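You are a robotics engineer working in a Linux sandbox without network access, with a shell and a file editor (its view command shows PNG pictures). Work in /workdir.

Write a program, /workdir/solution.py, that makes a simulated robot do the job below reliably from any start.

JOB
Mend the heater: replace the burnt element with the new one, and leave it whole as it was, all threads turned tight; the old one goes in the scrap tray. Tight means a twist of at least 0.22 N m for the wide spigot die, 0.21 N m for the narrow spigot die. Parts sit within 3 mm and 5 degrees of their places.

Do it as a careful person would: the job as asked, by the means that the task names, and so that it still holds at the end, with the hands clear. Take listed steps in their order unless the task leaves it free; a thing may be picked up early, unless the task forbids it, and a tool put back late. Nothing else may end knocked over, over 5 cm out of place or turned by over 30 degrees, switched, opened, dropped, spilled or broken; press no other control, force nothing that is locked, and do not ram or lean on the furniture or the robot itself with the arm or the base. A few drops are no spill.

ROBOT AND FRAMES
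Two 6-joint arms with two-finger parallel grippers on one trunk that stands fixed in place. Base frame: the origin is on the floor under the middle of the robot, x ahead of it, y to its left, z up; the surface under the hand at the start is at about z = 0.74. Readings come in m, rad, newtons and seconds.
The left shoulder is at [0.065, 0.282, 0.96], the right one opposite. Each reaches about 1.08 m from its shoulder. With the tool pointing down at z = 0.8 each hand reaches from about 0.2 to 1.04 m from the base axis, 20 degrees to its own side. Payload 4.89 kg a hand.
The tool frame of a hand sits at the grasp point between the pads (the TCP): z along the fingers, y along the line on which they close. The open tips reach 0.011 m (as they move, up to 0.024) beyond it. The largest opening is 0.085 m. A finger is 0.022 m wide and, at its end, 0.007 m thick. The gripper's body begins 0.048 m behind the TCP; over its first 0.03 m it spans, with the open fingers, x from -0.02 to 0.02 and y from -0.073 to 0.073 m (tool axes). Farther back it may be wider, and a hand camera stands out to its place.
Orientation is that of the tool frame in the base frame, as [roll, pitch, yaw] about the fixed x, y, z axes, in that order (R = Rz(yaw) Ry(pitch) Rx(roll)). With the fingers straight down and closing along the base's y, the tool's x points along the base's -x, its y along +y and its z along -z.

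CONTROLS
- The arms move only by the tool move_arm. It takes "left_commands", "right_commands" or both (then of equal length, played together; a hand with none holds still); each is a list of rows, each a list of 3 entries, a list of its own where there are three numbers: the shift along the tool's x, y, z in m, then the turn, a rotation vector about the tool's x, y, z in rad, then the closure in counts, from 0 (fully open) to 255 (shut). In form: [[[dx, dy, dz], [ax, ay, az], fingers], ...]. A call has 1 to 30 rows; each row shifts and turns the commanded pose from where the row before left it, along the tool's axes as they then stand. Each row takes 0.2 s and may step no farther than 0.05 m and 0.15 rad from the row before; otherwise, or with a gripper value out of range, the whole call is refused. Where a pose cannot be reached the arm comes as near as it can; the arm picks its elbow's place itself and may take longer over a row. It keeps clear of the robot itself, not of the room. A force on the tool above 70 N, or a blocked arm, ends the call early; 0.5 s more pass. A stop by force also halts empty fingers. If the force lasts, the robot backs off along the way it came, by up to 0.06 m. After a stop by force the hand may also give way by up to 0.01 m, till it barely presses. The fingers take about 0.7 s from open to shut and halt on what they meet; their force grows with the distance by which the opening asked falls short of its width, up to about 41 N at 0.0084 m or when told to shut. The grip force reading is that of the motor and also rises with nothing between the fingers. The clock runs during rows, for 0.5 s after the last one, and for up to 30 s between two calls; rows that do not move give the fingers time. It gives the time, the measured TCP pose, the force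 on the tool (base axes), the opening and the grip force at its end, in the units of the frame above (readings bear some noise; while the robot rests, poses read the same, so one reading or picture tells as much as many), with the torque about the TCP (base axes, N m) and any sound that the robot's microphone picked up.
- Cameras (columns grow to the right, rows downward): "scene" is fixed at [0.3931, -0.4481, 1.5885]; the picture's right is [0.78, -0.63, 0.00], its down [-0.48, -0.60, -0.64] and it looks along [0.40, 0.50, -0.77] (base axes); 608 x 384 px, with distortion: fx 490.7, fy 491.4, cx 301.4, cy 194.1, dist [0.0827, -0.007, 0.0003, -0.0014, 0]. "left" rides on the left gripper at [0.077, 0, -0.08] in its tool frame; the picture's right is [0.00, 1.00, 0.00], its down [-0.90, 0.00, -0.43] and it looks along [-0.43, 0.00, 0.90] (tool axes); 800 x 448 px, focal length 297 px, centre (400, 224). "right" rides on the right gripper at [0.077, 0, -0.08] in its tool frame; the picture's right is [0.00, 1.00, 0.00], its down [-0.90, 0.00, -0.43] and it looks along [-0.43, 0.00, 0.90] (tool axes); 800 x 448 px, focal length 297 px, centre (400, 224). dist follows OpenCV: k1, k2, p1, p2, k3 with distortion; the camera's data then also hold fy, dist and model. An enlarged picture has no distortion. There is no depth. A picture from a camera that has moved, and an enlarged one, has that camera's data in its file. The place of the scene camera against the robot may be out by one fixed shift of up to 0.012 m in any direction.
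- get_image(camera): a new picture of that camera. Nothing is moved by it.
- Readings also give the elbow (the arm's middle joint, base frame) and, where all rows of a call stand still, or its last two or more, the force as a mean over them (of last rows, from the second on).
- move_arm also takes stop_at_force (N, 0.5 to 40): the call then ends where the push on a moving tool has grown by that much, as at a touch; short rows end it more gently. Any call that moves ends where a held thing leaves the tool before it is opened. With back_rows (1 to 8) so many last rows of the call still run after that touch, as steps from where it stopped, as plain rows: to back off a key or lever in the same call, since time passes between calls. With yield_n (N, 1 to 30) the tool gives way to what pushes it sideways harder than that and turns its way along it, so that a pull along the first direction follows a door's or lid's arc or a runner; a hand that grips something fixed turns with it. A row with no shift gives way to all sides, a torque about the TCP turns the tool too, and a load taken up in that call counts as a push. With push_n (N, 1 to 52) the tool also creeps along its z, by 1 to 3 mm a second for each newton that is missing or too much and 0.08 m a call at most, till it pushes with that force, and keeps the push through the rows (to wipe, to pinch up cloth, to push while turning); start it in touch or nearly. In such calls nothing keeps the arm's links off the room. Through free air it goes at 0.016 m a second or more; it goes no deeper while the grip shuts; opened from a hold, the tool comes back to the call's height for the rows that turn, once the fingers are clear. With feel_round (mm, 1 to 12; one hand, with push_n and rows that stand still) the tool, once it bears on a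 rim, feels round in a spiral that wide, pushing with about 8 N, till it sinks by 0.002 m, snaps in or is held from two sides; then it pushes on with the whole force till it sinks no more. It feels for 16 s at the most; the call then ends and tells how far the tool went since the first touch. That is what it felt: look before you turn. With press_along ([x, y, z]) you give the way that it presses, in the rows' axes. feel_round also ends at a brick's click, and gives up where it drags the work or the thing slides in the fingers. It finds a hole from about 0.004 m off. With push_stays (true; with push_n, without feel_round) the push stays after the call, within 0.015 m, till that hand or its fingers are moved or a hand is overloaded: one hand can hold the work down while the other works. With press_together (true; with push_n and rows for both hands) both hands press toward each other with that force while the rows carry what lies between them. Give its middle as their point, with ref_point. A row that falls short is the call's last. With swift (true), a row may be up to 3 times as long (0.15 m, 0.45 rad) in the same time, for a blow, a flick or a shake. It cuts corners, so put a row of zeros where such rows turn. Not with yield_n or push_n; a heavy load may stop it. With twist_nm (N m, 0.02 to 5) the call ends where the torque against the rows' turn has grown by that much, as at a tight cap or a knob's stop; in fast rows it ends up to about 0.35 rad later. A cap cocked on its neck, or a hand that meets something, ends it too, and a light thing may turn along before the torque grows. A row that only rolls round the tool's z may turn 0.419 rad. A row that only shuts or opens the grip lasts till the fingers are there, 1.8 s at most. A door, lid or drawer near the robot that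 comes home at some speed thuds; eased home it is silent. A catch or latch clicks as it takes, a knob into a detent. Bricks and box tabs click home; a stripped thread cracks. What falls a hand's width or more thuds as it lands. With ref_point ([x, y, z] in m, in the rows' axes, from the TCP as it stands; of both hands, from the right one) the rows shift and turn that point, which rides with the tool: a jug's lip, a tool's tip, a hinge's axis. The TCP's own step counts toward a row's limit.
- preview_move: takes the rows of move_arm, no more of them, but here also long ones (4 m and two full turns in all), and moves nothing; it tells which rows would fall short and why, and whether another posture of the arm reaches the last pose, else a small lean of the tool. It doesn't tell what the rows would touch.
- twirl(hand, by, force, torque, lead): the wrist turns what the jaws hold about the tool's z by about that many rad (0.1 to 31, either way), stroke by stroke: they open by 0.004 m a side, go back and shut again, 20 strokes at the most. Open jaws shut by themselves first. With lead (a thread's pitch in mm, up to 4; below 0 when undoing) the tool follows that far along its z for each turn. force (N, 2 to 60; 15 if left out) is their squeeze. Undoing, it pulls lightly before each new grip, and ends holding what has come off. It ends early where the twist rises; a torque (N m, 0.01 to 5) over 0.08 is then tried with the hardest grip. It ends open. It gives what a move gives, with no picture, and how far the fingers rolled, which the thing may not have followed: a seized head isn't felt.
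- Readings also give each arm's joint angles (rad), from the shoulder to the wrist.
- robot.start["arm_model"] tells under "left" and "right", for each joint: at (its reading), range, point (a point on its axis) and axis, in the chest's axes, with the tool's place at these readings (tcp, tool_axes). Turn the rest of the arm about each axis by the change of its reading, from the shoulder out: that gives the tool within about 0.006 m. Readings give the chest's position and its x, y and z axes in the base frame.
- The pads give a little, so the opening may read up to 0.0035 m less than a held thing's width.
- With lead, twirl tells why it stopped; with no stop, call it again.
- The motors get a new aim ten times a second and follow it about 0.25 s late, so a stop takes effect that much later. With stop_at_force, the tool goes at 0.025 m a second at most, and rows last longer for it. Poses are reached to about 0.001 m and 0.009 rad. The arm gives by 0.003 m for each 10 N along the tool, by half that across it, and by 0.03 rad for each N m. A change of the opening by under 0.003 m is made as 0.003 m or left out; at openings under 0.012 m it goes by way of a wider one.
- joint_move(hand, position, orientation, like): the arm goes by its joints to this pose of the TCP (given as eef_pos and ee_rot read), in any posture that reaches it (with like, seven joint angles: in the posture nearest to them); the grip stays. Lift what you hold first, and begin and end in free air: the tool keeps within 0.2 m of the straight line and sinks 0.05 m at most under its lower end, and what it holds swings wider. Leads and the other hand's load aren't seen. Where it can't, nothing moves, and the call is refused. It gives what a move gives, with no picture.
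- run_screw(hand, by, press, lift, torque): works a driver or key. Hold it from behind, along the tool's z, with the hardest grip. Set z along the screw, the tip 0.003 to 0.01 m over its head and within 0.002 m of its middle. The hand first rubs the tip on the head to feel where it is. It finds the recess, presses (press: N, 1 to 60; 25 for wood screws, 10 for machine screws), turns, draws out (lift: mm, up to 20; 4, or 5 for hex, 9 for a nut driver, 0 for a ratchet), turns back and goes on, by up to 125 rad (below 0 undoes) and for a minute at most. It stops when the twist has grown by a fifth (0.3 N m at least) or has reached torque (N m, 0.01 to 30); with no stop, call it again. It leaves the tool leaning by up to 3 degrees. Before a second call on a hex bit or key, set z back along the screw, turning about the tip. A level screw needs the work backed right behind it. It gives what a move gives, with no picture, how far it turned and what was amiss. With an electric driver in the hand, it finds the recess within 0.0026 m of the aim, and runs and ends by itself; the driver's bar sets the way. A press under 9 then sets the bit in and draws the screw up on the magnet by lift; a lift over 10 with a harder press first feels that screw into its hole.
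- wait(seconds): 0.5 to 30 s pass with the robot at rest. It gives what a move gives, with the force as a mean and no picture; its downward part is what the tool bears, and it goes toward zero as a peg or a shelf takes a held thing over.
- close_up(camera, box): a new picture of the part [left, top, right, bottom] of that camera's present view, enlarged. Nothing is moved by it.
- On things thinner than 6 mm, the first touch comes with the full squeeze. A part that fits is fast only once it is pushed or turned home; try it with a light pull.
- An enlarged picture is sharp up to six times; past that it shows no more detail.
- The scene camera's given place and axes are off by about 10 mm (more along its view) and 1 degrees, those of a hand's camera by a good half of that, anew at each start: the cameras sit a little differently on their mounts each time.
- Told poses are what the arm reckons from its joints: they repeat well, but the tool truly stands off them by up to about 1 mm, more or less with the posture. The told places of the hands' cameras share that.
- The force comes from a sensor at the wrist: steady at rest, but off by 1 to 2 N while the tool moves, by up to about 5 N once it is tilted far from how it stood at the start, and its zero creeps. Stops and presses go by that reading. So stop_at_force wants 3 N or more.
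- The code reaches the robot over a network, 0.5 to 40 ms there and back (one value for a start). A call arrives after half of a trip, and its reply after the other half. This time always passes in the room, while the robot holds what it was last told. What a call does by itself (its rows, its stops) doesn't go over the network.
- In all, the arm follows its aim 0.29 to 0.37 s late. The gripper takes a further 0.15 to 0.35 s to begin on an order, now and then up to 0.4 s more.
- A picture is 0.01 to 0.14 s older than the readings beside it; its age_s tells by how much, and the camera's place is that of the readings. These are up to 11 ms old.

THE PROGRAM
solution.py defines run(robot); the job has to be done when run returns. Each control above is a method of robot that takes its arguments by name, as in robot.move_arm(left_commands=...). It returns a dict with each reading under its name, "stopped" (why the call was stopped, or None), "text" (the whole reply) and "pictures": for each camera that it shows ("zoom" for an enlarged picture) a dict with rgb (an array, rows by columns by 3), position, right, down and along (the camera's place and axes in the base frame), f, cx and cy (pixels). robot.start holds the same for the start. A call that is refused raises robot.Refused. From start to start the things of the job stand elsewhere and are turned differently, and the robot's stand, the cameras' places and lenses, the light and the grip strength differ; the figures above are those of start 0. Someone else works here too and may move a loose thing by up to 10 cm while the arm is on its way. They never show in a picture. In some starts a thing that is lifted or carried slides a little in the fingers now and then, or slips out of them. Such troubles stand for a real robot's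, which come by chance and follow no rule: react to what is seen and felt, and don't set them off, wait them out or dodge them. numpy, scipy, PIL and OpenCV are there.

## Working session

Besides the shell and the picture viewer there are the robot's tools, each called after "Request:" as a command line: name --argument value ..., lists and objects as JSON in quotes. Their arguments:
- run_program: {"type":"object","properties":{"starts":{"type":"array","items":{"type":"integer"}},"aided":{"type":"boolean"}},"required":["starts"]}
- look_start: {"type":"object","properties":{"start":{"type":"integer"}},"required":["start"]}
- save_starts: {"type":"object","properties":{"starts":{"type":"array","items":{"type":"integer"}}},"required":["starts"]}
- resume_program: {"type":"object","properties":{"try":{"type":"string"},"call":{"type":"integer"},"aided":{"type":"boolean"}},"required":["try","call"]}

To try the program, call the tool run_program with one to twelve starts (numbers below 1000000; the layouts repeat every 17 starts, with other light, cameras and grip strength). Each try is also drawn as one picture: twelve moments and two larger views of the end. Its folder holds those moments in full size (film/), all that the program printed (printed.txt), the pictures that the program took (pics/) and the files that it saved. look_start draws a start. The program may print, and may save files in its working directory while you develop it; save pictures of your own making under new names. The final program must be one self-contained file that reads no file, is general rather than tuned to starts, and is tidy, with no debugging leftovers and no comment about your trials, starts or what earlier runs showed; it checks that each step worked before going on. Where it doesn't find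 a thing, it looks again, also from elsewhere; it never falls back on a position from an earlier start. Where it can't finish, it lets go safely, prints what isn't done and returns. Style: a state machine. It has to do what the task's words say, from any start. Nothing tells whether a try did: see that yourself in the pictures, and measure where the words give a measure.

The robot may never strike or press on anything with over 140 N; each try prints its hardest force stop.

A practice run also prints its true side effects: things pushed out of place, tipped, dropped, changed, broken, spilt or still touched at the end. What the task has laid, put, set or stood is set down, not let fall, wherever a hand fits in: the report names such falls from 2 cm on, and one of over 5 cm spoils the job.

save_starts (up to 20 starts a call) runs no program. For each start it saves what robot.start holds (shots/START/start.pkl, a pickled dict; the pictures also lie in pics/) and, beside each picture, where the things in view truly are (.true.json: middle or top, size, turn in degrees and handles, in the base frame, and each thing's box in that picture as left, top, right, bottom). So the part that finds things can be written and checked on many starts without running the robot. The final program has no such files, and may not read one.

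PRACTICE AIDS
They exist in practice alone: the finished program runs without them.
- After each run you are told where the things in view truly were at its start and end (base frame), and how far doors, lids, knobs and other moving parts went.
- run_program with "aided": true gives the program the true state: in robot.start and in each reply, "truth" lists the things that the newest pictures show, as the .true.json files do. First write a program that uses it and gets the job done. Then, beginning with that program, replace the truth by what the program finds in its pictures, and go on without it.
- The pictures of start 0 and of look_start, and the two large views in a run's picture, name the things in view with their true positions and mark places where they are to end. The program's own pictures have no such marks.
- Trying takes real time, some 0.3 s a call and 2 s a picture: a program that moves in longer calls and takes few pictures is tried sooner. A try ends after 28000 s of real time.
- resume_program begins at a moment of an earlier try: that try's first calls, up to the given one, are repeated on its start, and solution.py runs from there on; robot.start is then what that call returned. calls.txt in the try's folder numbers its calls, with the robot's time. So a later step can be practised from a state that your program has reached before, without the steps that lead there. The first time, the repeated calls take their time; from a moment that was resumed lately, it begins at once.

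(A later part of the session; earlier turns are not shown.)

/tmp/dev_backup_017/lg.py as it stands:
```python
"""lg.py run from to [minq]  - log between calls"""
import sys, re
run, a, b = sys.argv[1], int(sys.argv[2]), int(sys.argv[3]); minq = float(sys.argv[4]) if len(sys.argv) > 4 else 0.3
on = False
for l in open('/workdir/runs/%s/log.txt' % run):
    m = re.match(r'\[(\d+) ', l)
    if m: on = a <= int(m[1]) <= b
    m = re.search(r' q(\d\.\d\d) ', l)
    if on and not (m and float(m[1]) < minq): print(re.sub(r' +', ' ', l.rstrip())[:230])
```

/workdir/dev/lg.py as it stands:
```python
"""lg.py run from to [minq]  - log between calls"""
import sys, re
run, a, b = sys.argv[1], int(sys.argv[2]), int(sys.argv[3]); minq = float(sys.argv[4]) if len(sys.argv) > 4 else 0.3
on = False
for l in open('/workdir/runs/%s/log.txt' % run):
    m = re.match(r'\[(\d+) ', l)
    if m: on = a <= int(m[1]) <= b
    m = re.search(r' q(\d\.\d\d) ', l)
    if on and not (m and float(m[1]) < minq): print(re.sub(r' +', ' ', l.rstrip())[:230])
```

```bash
cd /workdir && grep -n "rework kit board\|scrap tray \[" runs/035_start305/log.txt | head; python3 dev/lg.py 035_start305 60 200 0.4 | cut -c1-160 | head -70;  python3 dev/lg.py 035_start305 600 720 0.4 | cut -c1-170 | head -90
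```

```text
7:      truth scrap tray [0.599, -0.303, 0.762] -90.0 0 [0.75, 0.775]
9:      truth rework kit board [0.694, -0.058, 0.765] -90.0 0 [0.74, 0.789]
569:      truth scrap tray [0.601, -0.306, 0.762] -90.0 0 [0.75, 0.775]
571:      truth rework kit board [0.696, -0.061, 0.765] -90.0 0 [0.74, 0.789]
589:      truth scrap tray [0.603, -0.309, 0.762] -90.0 0 [0.75, 0.775]
591:      truth rework kit board [0.698, -0.064, 0.765] -90.0 0 [0.74, 0.789]
[62 t126 r252] TAKE narrow die MAT left
[71 t137 r262] UNSCREW narrow die MAT left
 stroke 0.9733 -0.03
 stroke 5.9123 0.02
 stroke 5.9053 -0.04
 stroke 5.9113 -0.04
 stroke 5.9123 -0.02
 stroke 5.9093 -0.01
 free? 1.1
[108 t204 r361] LIFT narrow die MAT left
 free? 1.1
 truth perforated heat shield [0.685, -0.128, 0.799] -90.0 0 [0.787, 0.81]
 truth wide spigot die [0.685, -0.06, 0.819] -90.0 0 [0.804, 0.834]
 truth narrow spigot die [0.684, 0.006, 0.832] -141.0 0 [0.817, 0.847]
 truth grooved plate half [0.685, -0.059, 0.797] -90.0 0 [0.78, 0.814]
 fit p21 narrow die SLID q0.60 s0.70 (683.7 4.6 818.1 | -0.0 -0.0 55.9) d=[ 0.5 0.9 -2.4 0.2 -5.7 -0. ] col=[37 37 35]
[111 t207 r365] SET_DOWN narrow die MAT left
 truth narrow spigot die [0.609, 0.077, 0.8] 163.0 0 [0.785, 0.815]
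 fit p22 narrow die IN_GRIP q0.72 s0.69 (608.5 75.4 785.4 | 0.1 -0.1 -0.3) d=[-0.1 -0.5 -0.2 -0.4 0.3 0. ] col=[46 47 45]
 fit p22 narrow die SLID q0.72 s0.69 (608.5 75.6 785.1 | 0.1 -0.1 -0.3) d=[-0.1 -0.3 -0.5 -0.6 1.4 0.1] col=[46 47 45]
[119 t220 r382] VERIFY narrow die MAT left
 truth narrow spigot die [0.609, 0.076, 0.765] 163.0 0 [0.75, 0.78]
 fit p23,24 narrow die LEVEL q0.69 s0.97 (608.5 75.3 750.7 | 0.0 0.0 0.0) d=[-0.3 0. 0.4 0.1 0.1 0. ] col=[52 52 51]
 fit p23,24 narrow die ASKEW q0.70 s0.97 (608.5 75.3 750.9 | 0.2 0.1 0.0) d=[-0.3 0. 0.7 3.6 1.2 0. ] col=[52 52 51]
[123 t223 r387] TAKE_STOCK narrow die MAT left
[123 t223 r387] CHOOSE narrow die MAT left
[123 t223 r387] PLAN wide die MAT left
[123 t223 r389] AIM wide die MAT left
 fit p25 heater IN_FIXTURE q0.88 s1.00 (683.9 -61.4 780.3 | 0.0 -0.0 90.3) d=[-0.5 -0.3 0. 0. -0. 2.8] col=[130 102 56]
[126 t228 r394] TAKE wide die MAT left
[135 t239 r405] UNSCREW wide die MAT left
 stroke 0.9033 -0.04
 stroke 5.9163 0.01
 stroke 5.9113 -0.04
 stroke 5.9073 -0.04
 stroke 5.9163 -0.04
 stroke 5.9053 0.0
 free? 1.1
[172 t309 r530] LIFT wide die MAT left
 free? 0.8
 truth flat plate half [0.684, -0.037, 0.799] -89.0 0 [0.794, 0.804]
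 truth perforated heat shield [0.685, -0.128, 0.799] -89.0 0 [0.787, 0.81]
 truth wide spigot die [0.684, -0.06, 0.834] -144.0 0 [0.819, 0.849]
 truth burnt element [0.684, -0.053, 0.796] -89.0 0 [0.784, 0.808]
 truth grooved plate half [0.684, -0.059, 0.797] -89.0 0 [0.78, 0.814]
 fit p26 wide die IN_GRIP q0.61 s0.75 (684.2 -61.5 820.8 | 0.2 -0.2 51.8) d=[ 0.1 -0.3 -0.2 -0.1 -0. 0. ] col=[87 70 43]
 fit p26 wide die SLID q0.67 s0.76 (683.7 -61.3 819.7 | 0.1 -0.0 51.8) d=[-0. 0.3 -1.3 -1.4 2.9 0.1] col=[87 69 43]
[175 t311 r533] SET_DOWN wide die MAT left
 truth wide spigot die [0.579, -0.015, 0.799] 164.0 0 [0.784, 0.814]
 fit p27 wide die IN_GRIP q0.74 s0.75 (578.9 -16.2 784.6 | 0.0 -0.0 0.1) d=[-0. 0.2 -0.1 -0.2 0.5 0. ] col=[86 67 41]
 fit p27 wide die SLID q0.74 s0.75 (578.8 -15.9 784.2 | -0.0 0.1 0.1) d=[-0.1 0.4 -0.6 -1.3 3.4 0. ] col=[86 67 41]
[183 t324 r550] VERIFY wide die MAT left
 truth wide spigot die [0.579, -0.015, 0.765] 164.0 0 [0.75, 0.78]
 fit p28,29 wide die LEVEL q0.74 s0.96 (578.2 -15.8 750.3 | 0.0 0.0 0.0) d=[-0.2 0.3 -0. 0.2 0.2 0. ] col=[134 105 53]
 fit p28,29 wide die ASKEW q0.74 s0.96 (578.2 -15.8 750.3 | 0.1 0.1 0.0) d=[-0.3 0.4 -0. 2.4 2.4 -0. ] col=[134 106 53]
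[187 t327 r554] TAKE_STOCK wide die MAT left
[187 t327 r554] CHOOSE wide die MAT left
[187 t327 r554] PLAN heat shield MAT left
[187 t327 r555] AIM heat shield MAT right
 fit p30 heater IN_FIXTURE q0.83 s1.00 (684.1 -59.8 780.2 | 0.0 -0.0 90.8) d=[ 1.6 -0.2 0. 0. -0. 8. ] col=[195 201 199]
[191 t337 r564] TAKE heat shield MAT right
[200 t348 r575] UNCLIP heat shield MAT right
 pull [ 0.685 -0.1279 0.8162] [ 4.8 0.3 -4.8] 0.056
 pull [ 0.685 -0.1279 0.8162] [ 6.2 0.8 -8.8] 0.056
 pull [ 0.685 -0.128 0.8162] [ 7.2 1.2 -13.2] 0.056
 !! call 216 heard: pop
 pull [ 0.6847 -0.1277 0.8249] [ 2. 0.1 -1.7] 0.056 heard: pop
[601 t850 r1262] VERIFY new element MAT right
 truth element [0.772, -0.151, 0.76] -91.0 0 [0.748, 0.772]
 fit p118,119 new element LEVEL q0.64 s0.85 (770.6 -226.2 750.0 | -0.0 0.0 89.1) d=[ 0.2 -0. -0.2 -0. 0. -0.3] col=[190 180 163]
 fit p118,119 new element ASKEW q0.70 s0.85 (770.7 -226.6 749.7 | -0.3 0.3 89.3) d=[-0.2 -0.1 -0.5 -4.6 5. 2.7] col=[190 180 163]
[605 t853 r1265] TAKE_STOCK new element MAT right
[605 t853 r1265] CHOOSE new element MAT right
[605 t853 r1265] PLAN new element HEATER right
[605 t853 r1265] SIGHT new element HEATER right
 fit p120 heater IN_FIXTURE q0.93 s0.64 (683.3 -60.0 780.2 | -0.0 -0.0 89.0) d=[-0.1 -0.2 -0. -0. -0. 0.7] col=[144 147 149]
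[608 t857 r1268] PLAN new element HEATER right
[608 t857 r1268] AIM new element HEATER right
 fit p121,122 new element LEVEL q0.65 s0.86 (770.8 -226.2 750.2 | 0.0 -0.0 89.1) d=[ 0.4 -0. -0. 0.1 -0. -2.5] col=[194 185 168]
 fit p121,122 new element ASKEW q0.63 s0.86 (770.7 -226.3 750.1 | 0.2 -0.1 89.1) d=[ 0.4 0. 0.4 8.2 -7.6 -2.9] col=[194 185 168]
[613 t862 r1272] TAKE new element HEATER right
 truth element [0.749, -0.231, 0.76] -94.0 0 [0.748, 0.772]
>>> TAKE: the new element is not before the fingers
[618 t867 r1277] RECOVER new element HEATER right
[621 t871 r1279] TAKE_STOCK new element HEATER right
 fit p124 new element LEVEL q0.58 s1.00 (743.9 -305.3 750.1 | 0.0 0.0 83.6) d=[ 0.2 -1.4 -0.1 0. -0. -18. ] col=[243 233 215]
 fit p124 new element ASKEW q0.60 s1.00 (744.1 -306.5 748.4 | 0.1 0.5 85.6) d=[-1. -1.7 -1.8 1. 9.4 16.7] col=[242 233 215]
 fit p124 new element LEVEL q0.61 s1.00 (743.9 -305.2 772.1 | -180.0 0.0 85.7) d=[ 0.4 1.8 0.1 0. -0.1 22.3] col=[135 129 114]
 fit p124 new element ASKEW q0.62 s1.00 (744.3 -306.5 770.0 | -179.5 1.3 85.6) d=[ -0.9 2.3 2.2 9.2 -22.1 24.3] col=[132 127 112]
 fit p124 new element ASKEW q0.40 s1.00 (709.3 -149.3 770.3 | -93.3 3.5 89.5) d=[ -1.6 -0.3 1.7 -57.9 -14.7 61.3] col=[205 209 210]
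 fit p125,126 new element LEVEL q0.51 s1.00 (743.6 -305.4 772.2 | 180.0 0.0 86.5) d=[ -0.2 -0.2 -0. -0.3 -0.2 -12.7] col=[117 111 99]
 fit p125,126 new element ASKEW q0.51 s1.00 (744.6 -305.6 771.4 | -177.3 1.9 85.4) d=[ -0.4 0.8 0.7 47.1 -33.4 7.5] col=[162 152 137]
[628 t882 r1291] CHOOSE new element HEATER right
[628 t882 r1291] PLAN new element MAT right
[628 t882 r1312] AIM new element MAT right
 fit p127,128 new element LEVEL q0.53 s0.96 (743.7 -305.8 772.1 | 180.0 0.0 85.6) d=[-0.3 0.1 0.1 -0. -0.7 15.6] col=[183 174 162]
 fit p127,128 new element ASKEW q0.50 s0.97 (743.7 -305.6 772.0 | -179.8 1.0 86.4) d=[ -0.1 0. 0.2 3.4 -16.6 0.5] col=[182 174 162]
[633 t908 r1328] TAKE new element MAT right
 fit p129 new element BETWEEN_PADS q0.54 s1.00 (743.9 -305.6 771.5 | -179.9 0.0 85.6) d=[ 0.2 0.2 0.6 1.1 -0.1 -1.1] col=[109 104 94]
 fit p129 new element ASKEW q0.57 s1.00 (743.9 -306.2 770.8 | -179.3 0.4 85.6) d=[-0.4 0.3 1.3 11.5 -6.8 -0.4] col=[108 103 93]
 fit p130 new element ASKEW q0.48 s0.43 (743.1 -305.6 771.5 | 177.5 0.4 87.0) d=[ 0.1 -0.6 0.6 -43. -6.1 -24.6] col=[149 146 136]
>>> TAKE: the new element does not sit right in the fingers
[645 t928 r1342] RECOVER new element MAT right
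[648 t934 r1348] TAKE_STOCK new element MAT right
[648 t934 r1348] CHOOSE new element MAT right
[648 t934 r1348] PLAN new element MAT right
[648 t934 r1371] AIM new element MAT right
 fit p131,132 new element LEVEL q0.50 s0.96 (744.0 -305.7 772.2 | 180.0 0.0 85.7) d=[ 0.1 0.3 -0. -0. -0.7 -2.3] col=[211 203 188]
 fit p131,132 new element ASKEW q0.51 s0.98 (743.9 -305.6 772.4 | -179.7 1.1 86.4) d=[ 0.2 0.2 -0.3 4.6 -18.7 -13.6] col=[208 200 184]
[653 t959 r1383] TAKE new element MAT right
 fit p133 new element BETWEEN_PADS q0.51 s1.00 (744.2 -305.6 771.8 | -179.9 0.0 85.7) d=[ 0.1 0.2 0.4 1.2 0.1 -0.8] col=[111 105 94]
 fit p133 new element ASKEW q0.56 s1.00 (744.1 -307.1 770.2 | -177.5 1.1 84.2) d=[ -1.3 0.2 2. 44.2 -18.8 27.3] col=[110 104 95]
 fit p134 new element ASKEW q0.40 s0.45 (749.4 -306.1 772.1 | 179.1 0.5 86.2) d=[ 0. 5.5 0.1 -15.5 -8.6 -8.7] col=[173 168 157]
>>> TAKE: the new element does not sit right in the fingers
[665 t979 r1398] RECOVER new element MAT right
[668 t984 r1403] TAKE_STOCK new element MAT right
[668 t984 r1403] CHOOSE new element MAT right
[668 t984 r1403] PLAN new element MAT right
[668 t984 r1427] AIM new element MAT right
 fit p135,136 new element LEVEL q0.53 s0.88 (743.7 -305.7 772.3 | -180.0 0.0 85.2) d=[ 0.1 -0.3 -0.1 0. -0. 8.9] col=[112 106 95]
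 fit p135,136 new element ASKEW q0.56 s0.88 (743.6 -306.7 771.1 | 179.9 1.6 84.9) d=[ -1. -0.3 1.1 -1.4 -26.8 13.9] col=[110 104 91]
[674 t1015 r1442] TAKE new element MAT right
 fit p137 new element BETWEEN_PADS q0.52 s1.00 (743.6 -305.6 771.8 | 179.9 -0.0 85.3) d=[ 0. -0.1 0.5 -1.6 0.6 -1. ] col=[86 82 70]
 fit p137 new element ASKEW q0.57 s1.00 (743.8 -304.6 770.1 | 179.9 1.5 84.4) d=[ 1. 0.1 2.2 -2.1 -27. 13.8] col=[83 79 68]
 fit p138 new element BETWEEN_PADS q0.41 s0.85 (744.5 -305.7 771.8 | 179.9 -0.0 85.2) d=[ 0. 0.9 0.5 -1.4 0.3 -0.3] col=[185 177 168]
 fit p138 new element ASKEW q0.54 s0.84 (744.5 -304.4 769.2 | 178.3 1.4 85.0) d=[ 1.3 0.7 3.1 -29.2 -23.9 2.2] col=[175 166 156]
>>> TAKE: the new element does not sit right in the fingers
[685 t1029 r1455] RECOVER new element MAT right
[688 t1034 r1462] TAKE_STOCK new element MAT right
[688 t1034 r1462] CHOOSE new element MAT right
[688 t1034 r1462] PLAN new element MAT right
[688 t1034 r1483] AIM new element MAT right
 fit p139,140 new element LEVEL q0.53 s0.87 (743.4 -305.9 772.3 | 180.0 -0.0 86.0) d=[ -0.2 -0.2 -0.1 -0. 0.1 -13.9] col=[99 94 83]
 fit p139,140 new element ASKEW q0.55 s0.88 (743.5 -306.2 772.0 | -179.6 1.0 84.9) d=[ -0.6 -0.1 0.3 6.8 -17.7 5.5] col=[102 97 87]
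>>> AIM: the new element is not where it was
[693 t1060 r1499] RECOVER new element MAT right
[696 t1065 r1501] TAKE_STOCK new element MAT right
 fit p141 new element LEVEL q0.54 s1.00 (743.8 -305.4 750.2 | -0.0 -0.0 85.6) d=[-0.3 -1.1 -0. -0.1 -0. 16.5] col=[219 207 188]
 fit p141 new element ASKEW q0.55 s1.00 (744.2 -305.4 749.1 | -0.4 -1.4 83.9) d=[ -0.2 -1.5 -1.1 -7.4 -23.8 -12.3] col=[219 207 188]
 fit p141 new element LEVEL q0.61 s1.00 (743.9 -305.5 772.1 | 180.0 0.0 85.7) d=[ 1.7 1.5 0.1 -0.1 -0. 22.8] col=[215 203 184]
 fit p141 new element ASKEW q0.61 s1.00 (744.5 -306.1 769.9 | -179.8 0.6 86.2) d=[ 1.1 2.2 2.3 3.4 -11.2 14.7] col=[214 203 183]
 fit p142,143 new element LEVEL q0.53 s1.00 (743.7 -305.7 772.3 | 180.0 0.0 86.5) d=[ -0.2 -0.2 -0.1 -0.4 -0.1 -14.1] col=[113 106 95]
 fit p142,143 new element ASKEW q0.51 s1.00 (744.8 -305.9 771.3 | -177.2 1.8 85.4) d=[ -0.3 1. 0.8 48.3 -31.1 6.9] col=[154 145 130]
[703 t1076 r1513] CHOOSE new element MAT right
[703 t1076 r1513] PLAN new element MAT right
[703 t1076 r1536] AIM new element MAT left
 fit p144,145 new element LEVEL q0.47 s0.92 (743.0 -306.6 772.5 | -180.0 -0.0 86.1) d=[-0.9 -0.6 -0.3 0. 0.2 7.6] col=[227 223 210]
 fit p144,145 new element ASKEW q0.56 s0.92 (742.8 -306.5 774.2 | 179.8 -0.4 86.2) d=[-0.9 -0.9 -1.9 -2.7 6.6 6.4] col=[227 222 210]
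[709 t1107 r1556] TAKE new element MAT left
 fit p146 new element BETWEEN_PADS q0.46 s1.00 (743.1 -305.7 772.5 | 179.8 -0.4 86.2) d=[ 0.8 0.3 1.7 0.1 0. -0.3] col=[116 112 102]
 fit p146 new element ASKEW q0.51 s1.00 (743.0 -306.7 771.5 | -179.9 1.1 86.3) d=[ -0.2 0.3 2.7 4.1 -25.9 -1.9] col=[115 112 100]
>>> TAKE: the fingers have met something on their way to the new element
[716 t1124 r1573] RECOVER new element MAT left
[719 t1128 r1576] TAKE_STOCK new element MAT left
[719 t1128 r1576] CHOOSE new element MAT left
[719 t1128 r1576] PLAN new element MAT left
[719 t1128 r1598] AIM new element MAT left
```

```bash
cd /workdir/dev; wc -l p*.py; cat p5_bench.py
```

```text
  102 p0_head.py
  125 p1_shape.py
  142 p2_parts.py
  242 p3_vision.py
  237 p4_arm.py
  520 p5_bench.py
  750 p6_job.py
 2118 total


# ---------------------------------------------------------------- the things on the bench

TABLE_LEVEL = 0.74
BOARD_THICKNESS = 10 * MM
FIXTURE_HEIGHT = 30 * MM
BOARD = np.array([(-368, -175), (372, 155)]) * MM
STUD_TOP = 34 * MM
TRAY_FLOOR = 4 * MM
TRAY_INSIDE = np.array([103, 43]) * MM
CARRY_HEIGHT = 35 * MM
PARKING_ROOM = 35 * MM
ELBOW_ROOM = 60 * MM

ANY_YAW = (-math.pi, math.pi)
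HALF_TURN = (0, math.pi)

# How far a pose may be from its guess: x, y, z in m and the turns about them in rad.
LEVEL = (6e-3, 6e-3, 0.7e-3, 2e-3, 2e-3, 0.1)
ROUGH = (8e-3, 8e-3, 5e-3, 0.015, 0.015, 0.1)
ASKEW = (6e-3, 6e-3, 6e-3, 0.1, 0.1, 0.1)
IN_FIXTURE = (2e-3, 2e-3, 1e-5, 1e-4, 1e-4, 0.02)
ON_SEAT = (1e-3, 1e-3, 3e-3, 0.01, 0.02, 0.02)
IN_GRIP = (0.5e-3, 0.5e-3, 0.3e-3, 4e-3, 4e-3, 0.01)
BETWEEN_PADS = (3e-3, 1e-3, 1e-3, 4e-3, 4e-3, 0.01)
SLID = (4e-3, 1e-3, 4e-3, 0.02, 0.1, 0.03)
MOUNT = (6e-3, 6e-3, 6e-3, 0.012, 0.012, 0.012)

GOOD_FIT = 0.42
SURE_FIT = 0.5
PLAIN_FIT = 0.65

# Where a part can be held, in mm: the place along it, its height there, how far above its underside
# the fingertips stop, its width for each yaw of the tool in degrees, and the drawbacks.
Hold = collections.namedtuple("Hold", "x height tip_level widths cost")

# The tool's pose in a part's frame, the widths of the part and of the open fingers there, how far
# the tool backs off to be clear of the part, its lean and yaw in degrees, and its drawbacks.
Grasp = collections.namedtuple("Grasp", "tool width opening backing lean yaw cost")
MAKESHIFT_COST = 70


def is_orange(r, g, b):
    return r > 1.08 * g and g > 1.3 * b


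def is_red(r, g, b):
    return r > 1.45 * np.maximum(g, b) + 6


def is_dark(r, g, b):
    return max(r, g, b) < 130


def is_brown(r, g, b):
    return r > 1.3 * b and b < 130


def is_pale(r, g, b):
    return min(r, g, b) > 90 and r < 1.5 * b


def is_plain(r, g, b):
    return r < 1.6 * b


def is_any(r, g, b):
    return True


def patch(x, y, z):
    """Nine points of a level face that spans these half lengths, at this height, in mm."""
    return np.array([(i * x, j * y, z) for i in (-1, 0, 1) for j in (-1, 0, 1)]) * MM


class Thing:
    """Something that can be found by its shape and by the colour of a patch on it.

    Its pose is None while it is not known. A thing with HALF_TURN yaws looks the same from both ends.
    """

    def __init__(self, name, shape, face, colour_test, yaws=ANY_YAW):
        self.name, self.shape, self.face, self.colour_test, self.yaws = name, shape, face, colour_test, yaws
        self.pose = self.last_pose = None

    def looks_right(self, view, T):
        colour = view.colour(apply(T, self.face))
        return colour is not None and self.colour_test(*colour)

    def corners(self, T=None):
        return apply(self.pose if T is None else T, self.shape.corners)

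    def rests(self):
        """How it may lie on a level surface."""
        return [ORIGIN]

    def lose(self):
        self.pose, self.last_pose = None, self.pose

    def find(self, T):
        """Takes on a measured pose, keeping the ends as they were if they look the same."""
        last = self.last_pose if self.pose is None else self.pose
        turned_round = self.yaws == HALF_TURN and last is not None and np.trace(last[:3, :2].T @ T[:3, :2]) < 0
        self.pose = T @ flat_pose(0, 0, 0, math.pi) if turned_round else T


class Part(Thing):
    """A part of the heater, with the hand that usually takes it, its seat in mm and its holds."""

    threaded = False

    def __init__(self, name, shape, face, colour_test, yaws, side, seat, holds, stands_proud=0):
        super().__init__(name, shape, face, colour_test, yaws)
        self.side, self.seat, self.stands_proud = side, pose(np.array(seat) * MM), stands_proud * MM
        self.outline = np.vstack([shape.corners, shape.points[::4]])
        self.size = np.ptp(shape.corners, axis=0)
        self.is_stubby, self.rolls_over = (self.size[:2] < 3 * self.size[2]).tolist()
        self.grasps = [grasp for hold in holds for grasp in (*self.plain_grasps(hold), *self.edgewise_grasps(hold))]
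        self.mounted = self.fastened = True
        self.finished = False

    def grasps_at(self, pads, R, width, yaw, cost):
        """The grasps with the middle between the pads at this point, opening wide or sparingly."""
        tool = pose(pads * MM + R[:, 2] * (11 * MM - tip_reach(width)), R)
        backing = tip_reach(width) - apply(inverse(tool), self.shape.corners)[:, 2].min() + 8 * MM
        lean = round(math.degrees(math.atan2(math.hypot(*R[:2, 2]), -R[2, 2])))
        return [Grasp(tool, width, width + (13 - spared) * MM, backing, lean, yaw, cost + lean + 3 * spared)
                for spared in (0, 6)]

    def plain_grasps(self, hold):
        leans = (0, 10, -10, 20, -20, 30, -30, 60, -60) + (90, -90, 120, -120, 150, -150, 180) * self.rolls_over
        level = hold.tip_level + 11
        for lean, (yaw, width), shallower in itertools.product(leans, hold.widths.items(), (0, 3, 6)):
            R = rot(Z, math.radians(yaw)) @ rot(Y, math.radians(lean)) @ DOWN
            pads = np.array([hold.x, 0, np.interp(abs(lean), (60, 120), (level, hold.height - level))])
            cost = hold.cost + 3 * shallower + 3 * (hold.widths[0] - width)
            yield from self.grasps_at(pads - R[:, 2] * shallower, R, width * MM, yaw, cost)

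    def edgewise_grasps(self, hold):
        """Grasps by top and underside, for a part that lies on its edge."""
        rolls = (90, -90) if hold.cost < MAKESHIFT_COST else ()
        for lean, (yaw, width), roll in itertools.product((0, 20, -20), hold.widths.items(), rolls):
            R = rot(Z, math.radians(yaw)) @ rot(X, math.radians(roll)) @ rot(Y, math.radians(lean)) @ DOWN
            pads = np.array([hold.x, 0, hold.height / 2]) - R[:, 2] * max(width / 2 - 10, 0)
            yield from self.grasps_at(pads, R, hold.height * MM, yaw, hold.cost + abs(lean))

    def meets_pads(self, grasp):
        """Whether both pads find something to bear on."""
        pad = np.mgrid[-9:10, -4:0, -30:-2].reshape(3, -1).T * MM + (0, grasp.width / 2, tip_reach(grasp.width))
        return all(clearance(apply(grasp.tool, pad * (1, side, 1)), self.shape.solids) < 0 for side in (1, -1))

    def lies(self):
        """How it can be put down: upright, turned part of the way there, or as it is."""
        axes, angles = ((Y, X), (90, -90)) if self.is_stubby else ((X,), (50, -50, 118, -118))
        turns = [rot(axis, angle) for axis in axes for angle in np.radians(angles)]
        as_it_is = rot(Z, -heading(self.pose)) @ self.pose[:3, :3]
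        return [self.shape.resting(R) for R in (np.eye(3), *turns, as_it_is)]

    def rests(self):
        if self.last_pose is None or not self.rolls_over:
            return [ORIGIN]
        turns = [rot(X, k * math.pi / 2) for k in range(4)] + [rot(Y, math.pi / 2)] * self.is_stubby
        return [self.shape.resting(R) for R in turns]

    def tumbles(self):
        """The tilts and heights in which it may have come to rest after a fall."""
        most_pitch = math.pi / 2 if self.is_stubby else 0.8
        most_roll = math.pi if self.rolls_over else math.pi / 2
        pitches, rolls = (np.linspace(-most, most, 1 + 2 * round(most / min(0.3, 0.02 / size)))
                          for most, size in zip((most_pitch, most_roll), self.size))
        return [moved(self.shape.resting(rot(Y, pitch) @ rot(X, roll)), Z * height)
                for pitch, roll, height in itertools.product(pitches, rolls, np.linspace(-0.01, 0.06, 8))]


class Die(Part):
    """A round part that screws onto a stud."""

    threaded = True

    def __init__(self, name, radius, colour_test, x):
        widths = dict.fromkeys((0, 45, -45, 90, -90, 135, -135, 180), 2 * radius + 1)
        super().__init__(name, die_shape(radius), patch(radius / 3, radius / 3, 27), colour_test, HALF_TURN, "left",
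                         seat=(x, 0, 24), holds=[Hold(0, 30, 12, widths, 0)], stands_proud=5)

    def find(self, T):
        """Takes on a measured pose, turned about the die's axis so that its y is level, and square if it stands."""
        x, y, z = T[:3, 2]
        towards = rot(Z, math.atan2(y, x))
        R = towards @ rot(Y, math.atan2(math.hypot(x, y), z))
        self.pose = pose(T[:3, 3], R @ towards.T if z > 0.98 else R @ towards if z < -0.98 else R)


class Bench:
    """What is known of the things and where they are."""

    def __init__(self, arms):
        self.arms = arms
        self.wide = Die("wide die", 19.55, is_orange, 0)
        self.narrow = Die("narrow die", 14.55, is_dark, STUD_PITCH)
        self.shield = Part("heat shield", shield_shape(), patch(10, 15, 22), is_plain, HALF_TURN, "right",
                           seat=(-67.8, 0, 7.2), holds=[Hold(0, 22.5, 8.5, {0: 56, 180: 56, 90: 52, -90: 52}, 0)],
                           stands_proud=1.5)
        self.plate = Part("flat plate", plate_shape(), patch(30, 12, 10) + X * 0.01, is_plain, ANY_YAW, "left",
                          seat=(0, 0, 14),
                          holds=[Hold(x, 10, 2, {180: 48.4, 0: 48.4}, abs(x - 20)) for x in (20, -5, 45)])
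        by_block = [Hold(0, 22, 10, {180: 40, 0: 40, 90: 16, -90: 16}, 0)]
        by_tubes = [Hold(x, 8, 1.5, {180: 34, 0: 34}, MAKESHIFT_COST + x) for x in (50, 110)]
        self.burnt, self.new = self.elements = [
            Part(name, element_shape(), patch(4, 12, 22), test, ANY_YAW, "right",
                 seat=(-68, 0, 6), holds=by_block + by_tubes)
            for name, test in (("burnt element", is_brown), ("new element", is_pale))]
        self.new.mounted = self.new.fastened = False
        self.parts = [self.burnt, self.new, self.plate, self.shield, self.wide, self.narrow]
        self.tray = Thing("scrap tray", tray_shape(), patch(85, 30, 4), is_red, HALF_TURN)
        self.leaflet = Thing("leaflet", leaflet_shape(), patch(0, 200, 5), is_plain)
        self.heater = Thing("heater", None, patch(9, 9, 54), is_orange)
        self.grooved = grooved_shape()
        self.fixture = Shape().prism(box(-112, 80, -38, 38), -30, 9).prism(box(80, 110, -12, 12), -30, 9)
        self.saddles = Shape().prism(box(-17, 16, -35, 35), -30, 0).prism(box(48, 78, -32, 32), -30, 0)
        self.ground = Shape().prism(box(*BOARD.T.ravel() / MM), -50, -30).prism(box(-900, 900, -900, 900), -900, -40)
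        self.shunned = []
        self.update_heater()

    def update_heater(self, T=None):
        """Brings the heater's shape, and the poses of the parts on it, up to date."""
        heater = self.heater
        heater.pose = heater.pose if T is None else T
        heater.shape = Shape().join(self.grooved, ORIGIN)
        heater.colour_test = is_orange if self.wide.mounted else is_any
        for part in self.parts:
            if part.mounted:
                proud = Z * (0 if part.fastened else part.stands_proud)
                heater.shape.join(part.shape, moved(part.seat, proud))
                part.pose = None if heater.pose is None else moved(self.seat_of(part), proud)

    def mark(self, part, mounted, fastened=False):
        part.mounted, part.fastened = mounted, fastened
        self.update_heater()

    def seat_of(self, part):
        T = self.heater.pose @ part.seat
        return pose(T[:3, 3]) if part.threaded else T

    @property
    def mat_level(self):
        return self.heater.pose[2, 3] - FIXTURE_HEIGHT

    def carry_level(self, part, T):
        """How high the part's underside must be lifted from this pose before it is carried."""
        low = part.corners(T)[:, 2].min()
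        over_studs = self.heater.pose[2, 3] + STUD_TOP + 6 * MM
        return max(over_studs if low > self.heater.pose[2, 3] else self.mat_level + CARRY_HEIGHT, low + 0.012)

    def lifted(self, part, T):
        return moved(T, Z * (self.carry_level(part, T) - part.corners(T)[:, 2].min()))

    def solids(self, but=()):
        """The solids of all things whose places are known, apart from those named and those held."""
        held = [arm.held for arm in self.arms]
        solids = [s for thing in self.parts + [self.tray, self.leaflet]
                  if thing.pose is not None and thing not in but and thing not in held
                  for s in thing.shape.solids_at(thing.pose)]
        if self.heater.pose is not None and self.heater not in but:
            solids += self.grooved.solids_at(self.heater.pose) + self.fixture.solids_at(self.heater.pose)
        return solids

    def floor(self):
        """The solids of the board and the table."""
        return [] if self.heater.pose is None else self.ground.solids_at(self.heater.pose)

    # -- judging

    def is_on_seat(self, part, T, proud=0.0):
        """Whether the pose is that of the part's seat, or above it by no more than proud, with no end riding up."""
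        seat = self.seat_of(part)
        miss, rises = offset(seat, T), (part.corners(T) - part.corners(seat))[:, 2]
        miss[2] -= np.clip(miss[2], 0, proud)
        return (np.linalg.norm(miss[:3]) < 2.3 * MM and np.linalg.norm(miss[3:]) < 0.045
                and rises.max() < proud + 2.8 * MM)

    def closes_across_heater(self, tool):
        """A tight die is held steadily only by fingers that close across the heater."""
        return abs(tool[:3, 1] @ self.heater.pose[:3, 0]) < 0.4

    def is_on_board(self, points):
        local = apply(inverse(self.heater.pose), points)[:, :2]
        return ((local > BOARD[0] + 0.02) & (local < BOARD[1] - 0.02)).all()

    def is_in_tray(self, part):
        corners = apply(inverse(self.tray.pose), part.corners())
        return (np.abs(corners[:, :2]) < TRAY_INSIDE).all() and corners[:, 2].max() < TRAY_FLOOR + part.size[2] + 4 * MM

    def lies_well(self, part):
        """Whether a loose part stands upright on the board or table, and touches nothing else."""
        return (part.pose[2, 2] > 0.99 and part.corners()[:, 2].min() < self.mat_level + 2.5 * MM
                and not self.is_in_tray(part)
                and clearance(apply(part.pose, part.outline), self.solids(but=[part])) > 2 * MM)

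    def loose_parts(self):
        return [part for part in self.parts if not part.mounted and part.pose is not None]

    def is_covered(self, part):
        """Whether another loose part lies over this one."""
        def blocks(other, one, way):
            points = apply(one.pose, one.outline) + 5 * MM * way
            return hidden(points, points[0] + 10 * way, other.shape.solids_at(other.pose), -0.4 * MM).any()

        return any(blocks(other, part, Z) or blocks(part, other, -Z)
                   for other in self.loose_parts() if other is not part)

    def neighbours(self, part):
        """The loose parts close to this one, the nearest first."""
        points = apply(part.pose, part.outline)
        gaps = {other: clearance(points, other.shape.solids_at(other.pose))
                for other in self.loose_parts() if not (other is part or other.finished)}
        return sorted((other for other in gaps if gaps[other] < ELBOW_ROOM), key=gaps.get)

    # -- measuring

    def view_for(self, view, thing):
        """The view made ready for measuring one thing: the others may hide parts of it."""
        view = view.reduced_to(thing.colour_test) if thing is self.tray else copy.copy(view)
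        but = [thing, self.heater] + [p for p in self.parts if p.mounted and thing is self.heater]
        view.blinds = view.hand + self.solids(but)
        for arm in self.arms:
            if arm.held not in (None, thing):
                view.blinds += arm.held.shape.solids_at(arm.tool @ arm.grip)
        return view

    def is_in_sight(self, view, thing):
        """Whether the view shows enough of the thing's place to tell if it is there."""
        edges = Edges(self.view_for(view, thing), thing.shape, thing.pose, 1 * MM)
        return edges.count > 0.38 * edges.facing

    def fit(self, views, thing, *tries, reach=4 * MM, pivot=ORIGIN, margin=0.06):
        """The best sound fit from (guess, spread) pairs, or None. A later pair must fit better by the margin."""
        views, best = [self.view_for(view, thing) for view in views], None
        for guess, spread in tries:
            fit = thorough_fit(thing.shape, guess, views, spread, reach, pivot)
            note_fit(views, thing, guess, spread, fit)  #DEV
            if best is None or fit.quality > best.quality + margin:
                best = fit
            if best.quality > 0.8:
                break
        return best if best.quality > GOOD_FIT and best.share > 0.3 else None

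    def fit_gripped(self, view, part, *tries, reach, pivot):
        """Fits a part between the fingers. An element's pitch shows poorly from there, so a change must be plain."""
        return self.fit([view], part, *tries, reach=reach, pivot=pivot, margin=0.2 if part in self.elements else 0.06)

    def fit_loose(self, views, thing, guess):
        """Fits a thing that lies flat on the table, the board or the tray's floor, or in some other way."""
        lie = max(thing.rests(), key=lambda rest: rest[2, :3] @ guess[2, :3])
        foot = guess @ inverse(lie)
        flats = [flat_pose(*foot[:2, 3], self.mat_level + step, heading(foot))
                 for step in (-BOARD_THICKNESS, 0, TRAY_FLOOR)]
        flat = min(flats, key=lambda T: distance(T, foot))
        tries = [(flat @ lie, LEVEL)] if foot[2, 2] > 0.99 and distance(flat, foot) < 3.5 * MM else []
        fit = self.fit(views, thing, *tries, (guess, ASKEW), reach=5 * MM, pivot=inverse(lie))
        return fit if fit and self.is_plausible(views, thing, fit) else None

    def is_plausible(self, views, thing, fit):
        """Whether a loose thing has its own colour and cuts into nothing. A plain fit outweighs other loose parts."""
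        colours = [self.view_for(view, thing).colour(apply(fit.pose, thing.face)) for view in views]
        matches = [thing.colour_test(*colour) for colour in colours if colour is not None]
        but = [thing, self.heater, self.leaflet] + (self.loose_parts() if fit.quality > PLAIN_FIT else [])
        solids = self.solids(but) + self.floor() + self.saddles.solids_at(self.heater.pose)
        return (any(matches) or not matches) and clearance(apply(fit.pose, thing.shape.points), solids) > -3 * MM

    def spot(self, views, thing, centre, radius, spread=None, lies=(ORIGIN,)):
        """The best fit of a thing anywhere within a radius of the centre, or None."""
        ready, tried, fits = [self.view_for(view, thing) for view in views], [], []
        for T in itertools.islice(search(ready, thing.shape, np.array(centre), radius, thing.yaws, lies), 3000):
            points = apply(T, thing.shape.points[::10])
            if (not any(thing.looks_right(view, T) for view in ready)
                    or any(np.linalg.norm(points - other, axis=1).max() < 0.012 for other in tried)):
                continue
            tried.append(points)
            fit = self.fit(views, thing, (T, spread), reach=5 * MM) if spread else self.fit_loose(views, thing, T)
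            if fit and fit.share > 0.45:
                fits.append(fit)
            if len(tried) > 4 + math.sqrt(len(lies)) or fits and fits[-1].quality > 0.7:
                break
        return max(fits, key=lambda fit: fit.quality, default=None)

    # -- planning

    def obstacles_for(self, arm):
        other = next(a for a in self.arms if a is not arm)
        return self.solids() + self.floor() + other.body().solids_at(other.tool)

    def travel(self, arm, goal):
        """Moves the tool to a pose by a short way that keeps well clear of everything."""
        solids, outline = self.obstacles_for(arm), arm.outline()

        def room(T):
            return clearance(apply(T, outline), solids)

        least = min(4 * MM, room(arm.tool), room(goal)) - 1 * MM
        best, best_cost = None, math.inf
        for length, stops in sorted(routes(arm.tool, goal), key=lambda route: route[0]):
            path = arm.path_through(stops) if length < best_cost else None
            if path is None:
                continue
            poses = [a @ nudge(offset(a, b) * s) for a, b in zip(path, path[1:]) for s in (1 / 3, 2 / 3, 1)]
            rooms = np.array([room(T) for T in poses] + [1.0])
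            cost = length + 2.0 * np.maximum(0.016 - rooms, 0).sum()
            if rooms.min() > least and cost < best_cost:
                best, best_cost = path, cost
        if best is None:
            raise Trouble(f"the {arm.side} hand has no clear way")
        arm.follow(best)

    def vantage(self, arm, T, target):
        """The pose, or one drawn back towards the arm's shoulder or turned, that is clear and within reach."""
        back = unit((arm.pivots[0] - target) * (1, 1, 0))
        solids, outline = self.obstacles_for(arm), arm.outline()
        retreats = ((0, 0), (20, 0), (40, 0), (40, 10), (40, 20), (40, 30), (40, 40))
        for yaw, (shift, lean) in itertools.product((0, 90, -90, 180), retreats):
            R = rot(np.cross(Z, back), math.radians(lean)) @ rot(Z, math.radians(yaw))
            drawn = moved(turned(T, R, target), back * shift * MM)
            if clearance(apply(drawn, outline), solids) > 0.012 and arm.reaches(drawn):
                return drawn
        raise Trouble(f"the {arm.side} hand cannot get a view")

    def can_work(self, arm, part, place, grasp):
        """Whether the hand fits round the part at this place, and can come and go with and without it."""
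        tool = place @ grasp.tool
        if tool[2, 2] > -0.42:
            return False
        before, hand = tool @ pose(-Z * grasp.backing), arm.body(grasp.opening).points
        points = np.vstack([apply(tool, hand), apply(before, hand), apply(tool, arm.body(grasp.width).points)])
        leaflet = self.leaflet.shape.solids_at(self.leaflet.pose)
        return (clearance(points, self.solids(but=[part]) + self.floor()) > 0.5 * MM
                and clearance(points, leaflet) > 0.012
                and clearance(apply(grasp.tool, hand), part.shape.solids) > 0.5 * MM
                and all(arm.reaches(T, self.floor() + leaflet)
                        for T in (tool, before, self.lifted(part, place) @ grasp.tool)))

    def free_spots(self, part, lie):
        """Poses for the part on the bare board, the handiest first. One that stays awkward is turned, for a change."""
        solids = self.solids(but=[part])
        grid = itertools.product(np.arange(-0.30, 0.27, 0.015), np.arange(-0.12, 0.135, 0.015), [-FIXTURE_HEIGHT])
        shoulder = next(arm.pivots[0] for arm in self.arms if arm.side == part.side)
        places = sorted(apply(self.heater.pose, list(grid)),
                        key=lambda p: np.linalg.norm(p - part.pose[:3, 3]) + 0.4 * np.abs(p - shoulder).sum())
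        stays_awkward = lie[2, 2] < 0.9 and abs(lie[2, 2] - part.pose[2, 2]) < 0.3
        for turn in np.radians(np.roll((0, 90, -90, 180, 45, -45, 135, -135), -stays_awkward.astype(int))):
            spots = []
            for place in places:
                T = flat_pose(*place, heading(part.pose) + turn) @ lie
                if any(distance(T, spot) < 0.04 for spot in spots):
                    continue
                points = apply(T, part.outline)
                if (self.is_on_board(points) and clearance(points, solids) > PARKING_ROOM
                        and clearance(points, self.shunned) > ELBOW_ROOM + 0.01):
                    spots.append(T)
            yield from spots

    def tray_spots(self, part):
        """Poses for the part in the middle of the tray, with the same face up as now."""
        lie = part.shape.resting(rot(X, math.pi * (part.pose[2, 2] < -0.5)))
        corners = apply(lie, part.shape.corners)
        lie = moved(lie, (corners.min(0) + corners.max(0)) * (-0.5, -0.5, 0))
        floor = self.tray.pose[:3, 3] + Z * TRAY_FLOOR
        return [flat_pose(*floor, heading(self.tray.pose) + yaw) @ lie for yaw in HALF_TURN]

    def ways_out(self, part):
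        """Level shifts that slide the part into the open without running into anything, the best first."""
        solids, points = self.solids(but=[part]), apply(part.pose, part.outline)
        handle = apply(part.pose, [part.grasps[0].tool[:3, 3] * (1, 1, 0)])
        least = min(clearance(points, solids), 0) - 1 * MM
        along = math.atan2(part.pose[1, 0], part.pose[0, 0])
        shifts = [rot(Z, along + k * math.pi / 12) @ X * length for length in (0.03, 0.06, 0.09) for k in range(24)]

        def merit(shift):
            off_board = not self.is_on_board(points + shift)
            return min(clearance(handle + shift, solids), 0.07) - 0.1 * np.linalg.norm(shift) - 0.02 * off_board

        for shift in sorted(shifts, key=merit, reverse=True):
            if all(clearance(points + shift * s, solids) > least for s in np.linspace(0, 1, 10)):
                yield shift

    def pushing_start(self, arm, part, shift):
        """A tool pose behind the part from which the shut fingers can push it by this shift, or None."""
        hand, way, solids = arm.body(0).points, unit(shift), self.solids(but=[part]) + self.floor()
        points, body = apply(part.pose, part.outline), part.shape.solids_at(part.pose)
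        middle, level = points.mean(0), points[:, 2].min() + 3.5 * MM
        back = unit((arm.pivots[0] - middle) * (1, 1, 0))
        for lean, aside, turn in itertools.product((0, 0.45), (0, 10 * MM, -10 * MM), np.radians((0, 180, 90, -90))):
            R = rot(np.cross(Z, back), lean) @ facing_down(math.atan2(way[1], way[0]) + turn)
            tool = pose(middle + np.cross(Z, way) * aside - R[:, 2] * tip_reach(0), R)
            tool = moved(tool, Z * (level - apply(tool, hand)[:, 2].min()))
            run_up = (moved(tool, -way * gap) for gap in np.arange(0.13, 0, -2 * MM))
            tool = next((T for T in run_up if clearance(apply(T, hand), body) < 5 * MM), tool)
            stops = [moved(tool, shift * s) for s in np.linspace(0, 1.1, 6)] + [moved(tool, Z * 0.04)]
            if (all(clearance(apply(T, hand), solids) > 2 * MM for T in stops)
                    and all(arm.reaches(T, self.floor()) for T in stops)):
                return tool
        return None


def slides_in_fingers():
    """Ways in which a part may have slid and swung between the pads, in the tool frame."""
    for pitch, x, z in itertools.product((0, 0.15, -0.15, 0.3, -0.3), (0, 7, -7), (0, 7)):
        yield moved(turned(ORIGIN, rot(Y, pitch), Z * 0.015), np.array([x, 0, z]) * MM)


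def routes(start, goal):
    """Ways from pose to pose, as their lengths and stops: straight, or up, across and down."""
    top = max(start[2, 3], goal[2, 3])
    ways = [[goal]]
    for rise in (0, 0.012, 0.025, 0.045, 0.075, 0.12):
        up, over = (moved(T, Z * (top + rise - T[2, 3])) for T in (start, goal))
        near_up, near_over = moved(up, -X * 0.1), moved(over, -X * 0.1)
        ways += [[up, over, goal], [up, goal], [over, goal], [up, near_up, near_over, over, goal]]
    for stops in ways:
        places = np.array([T[:3, 3] for T in [start] + stops])
        yield np.linalg.norm(np.diff(places, axis=0), axis=1).sum(), stops
```

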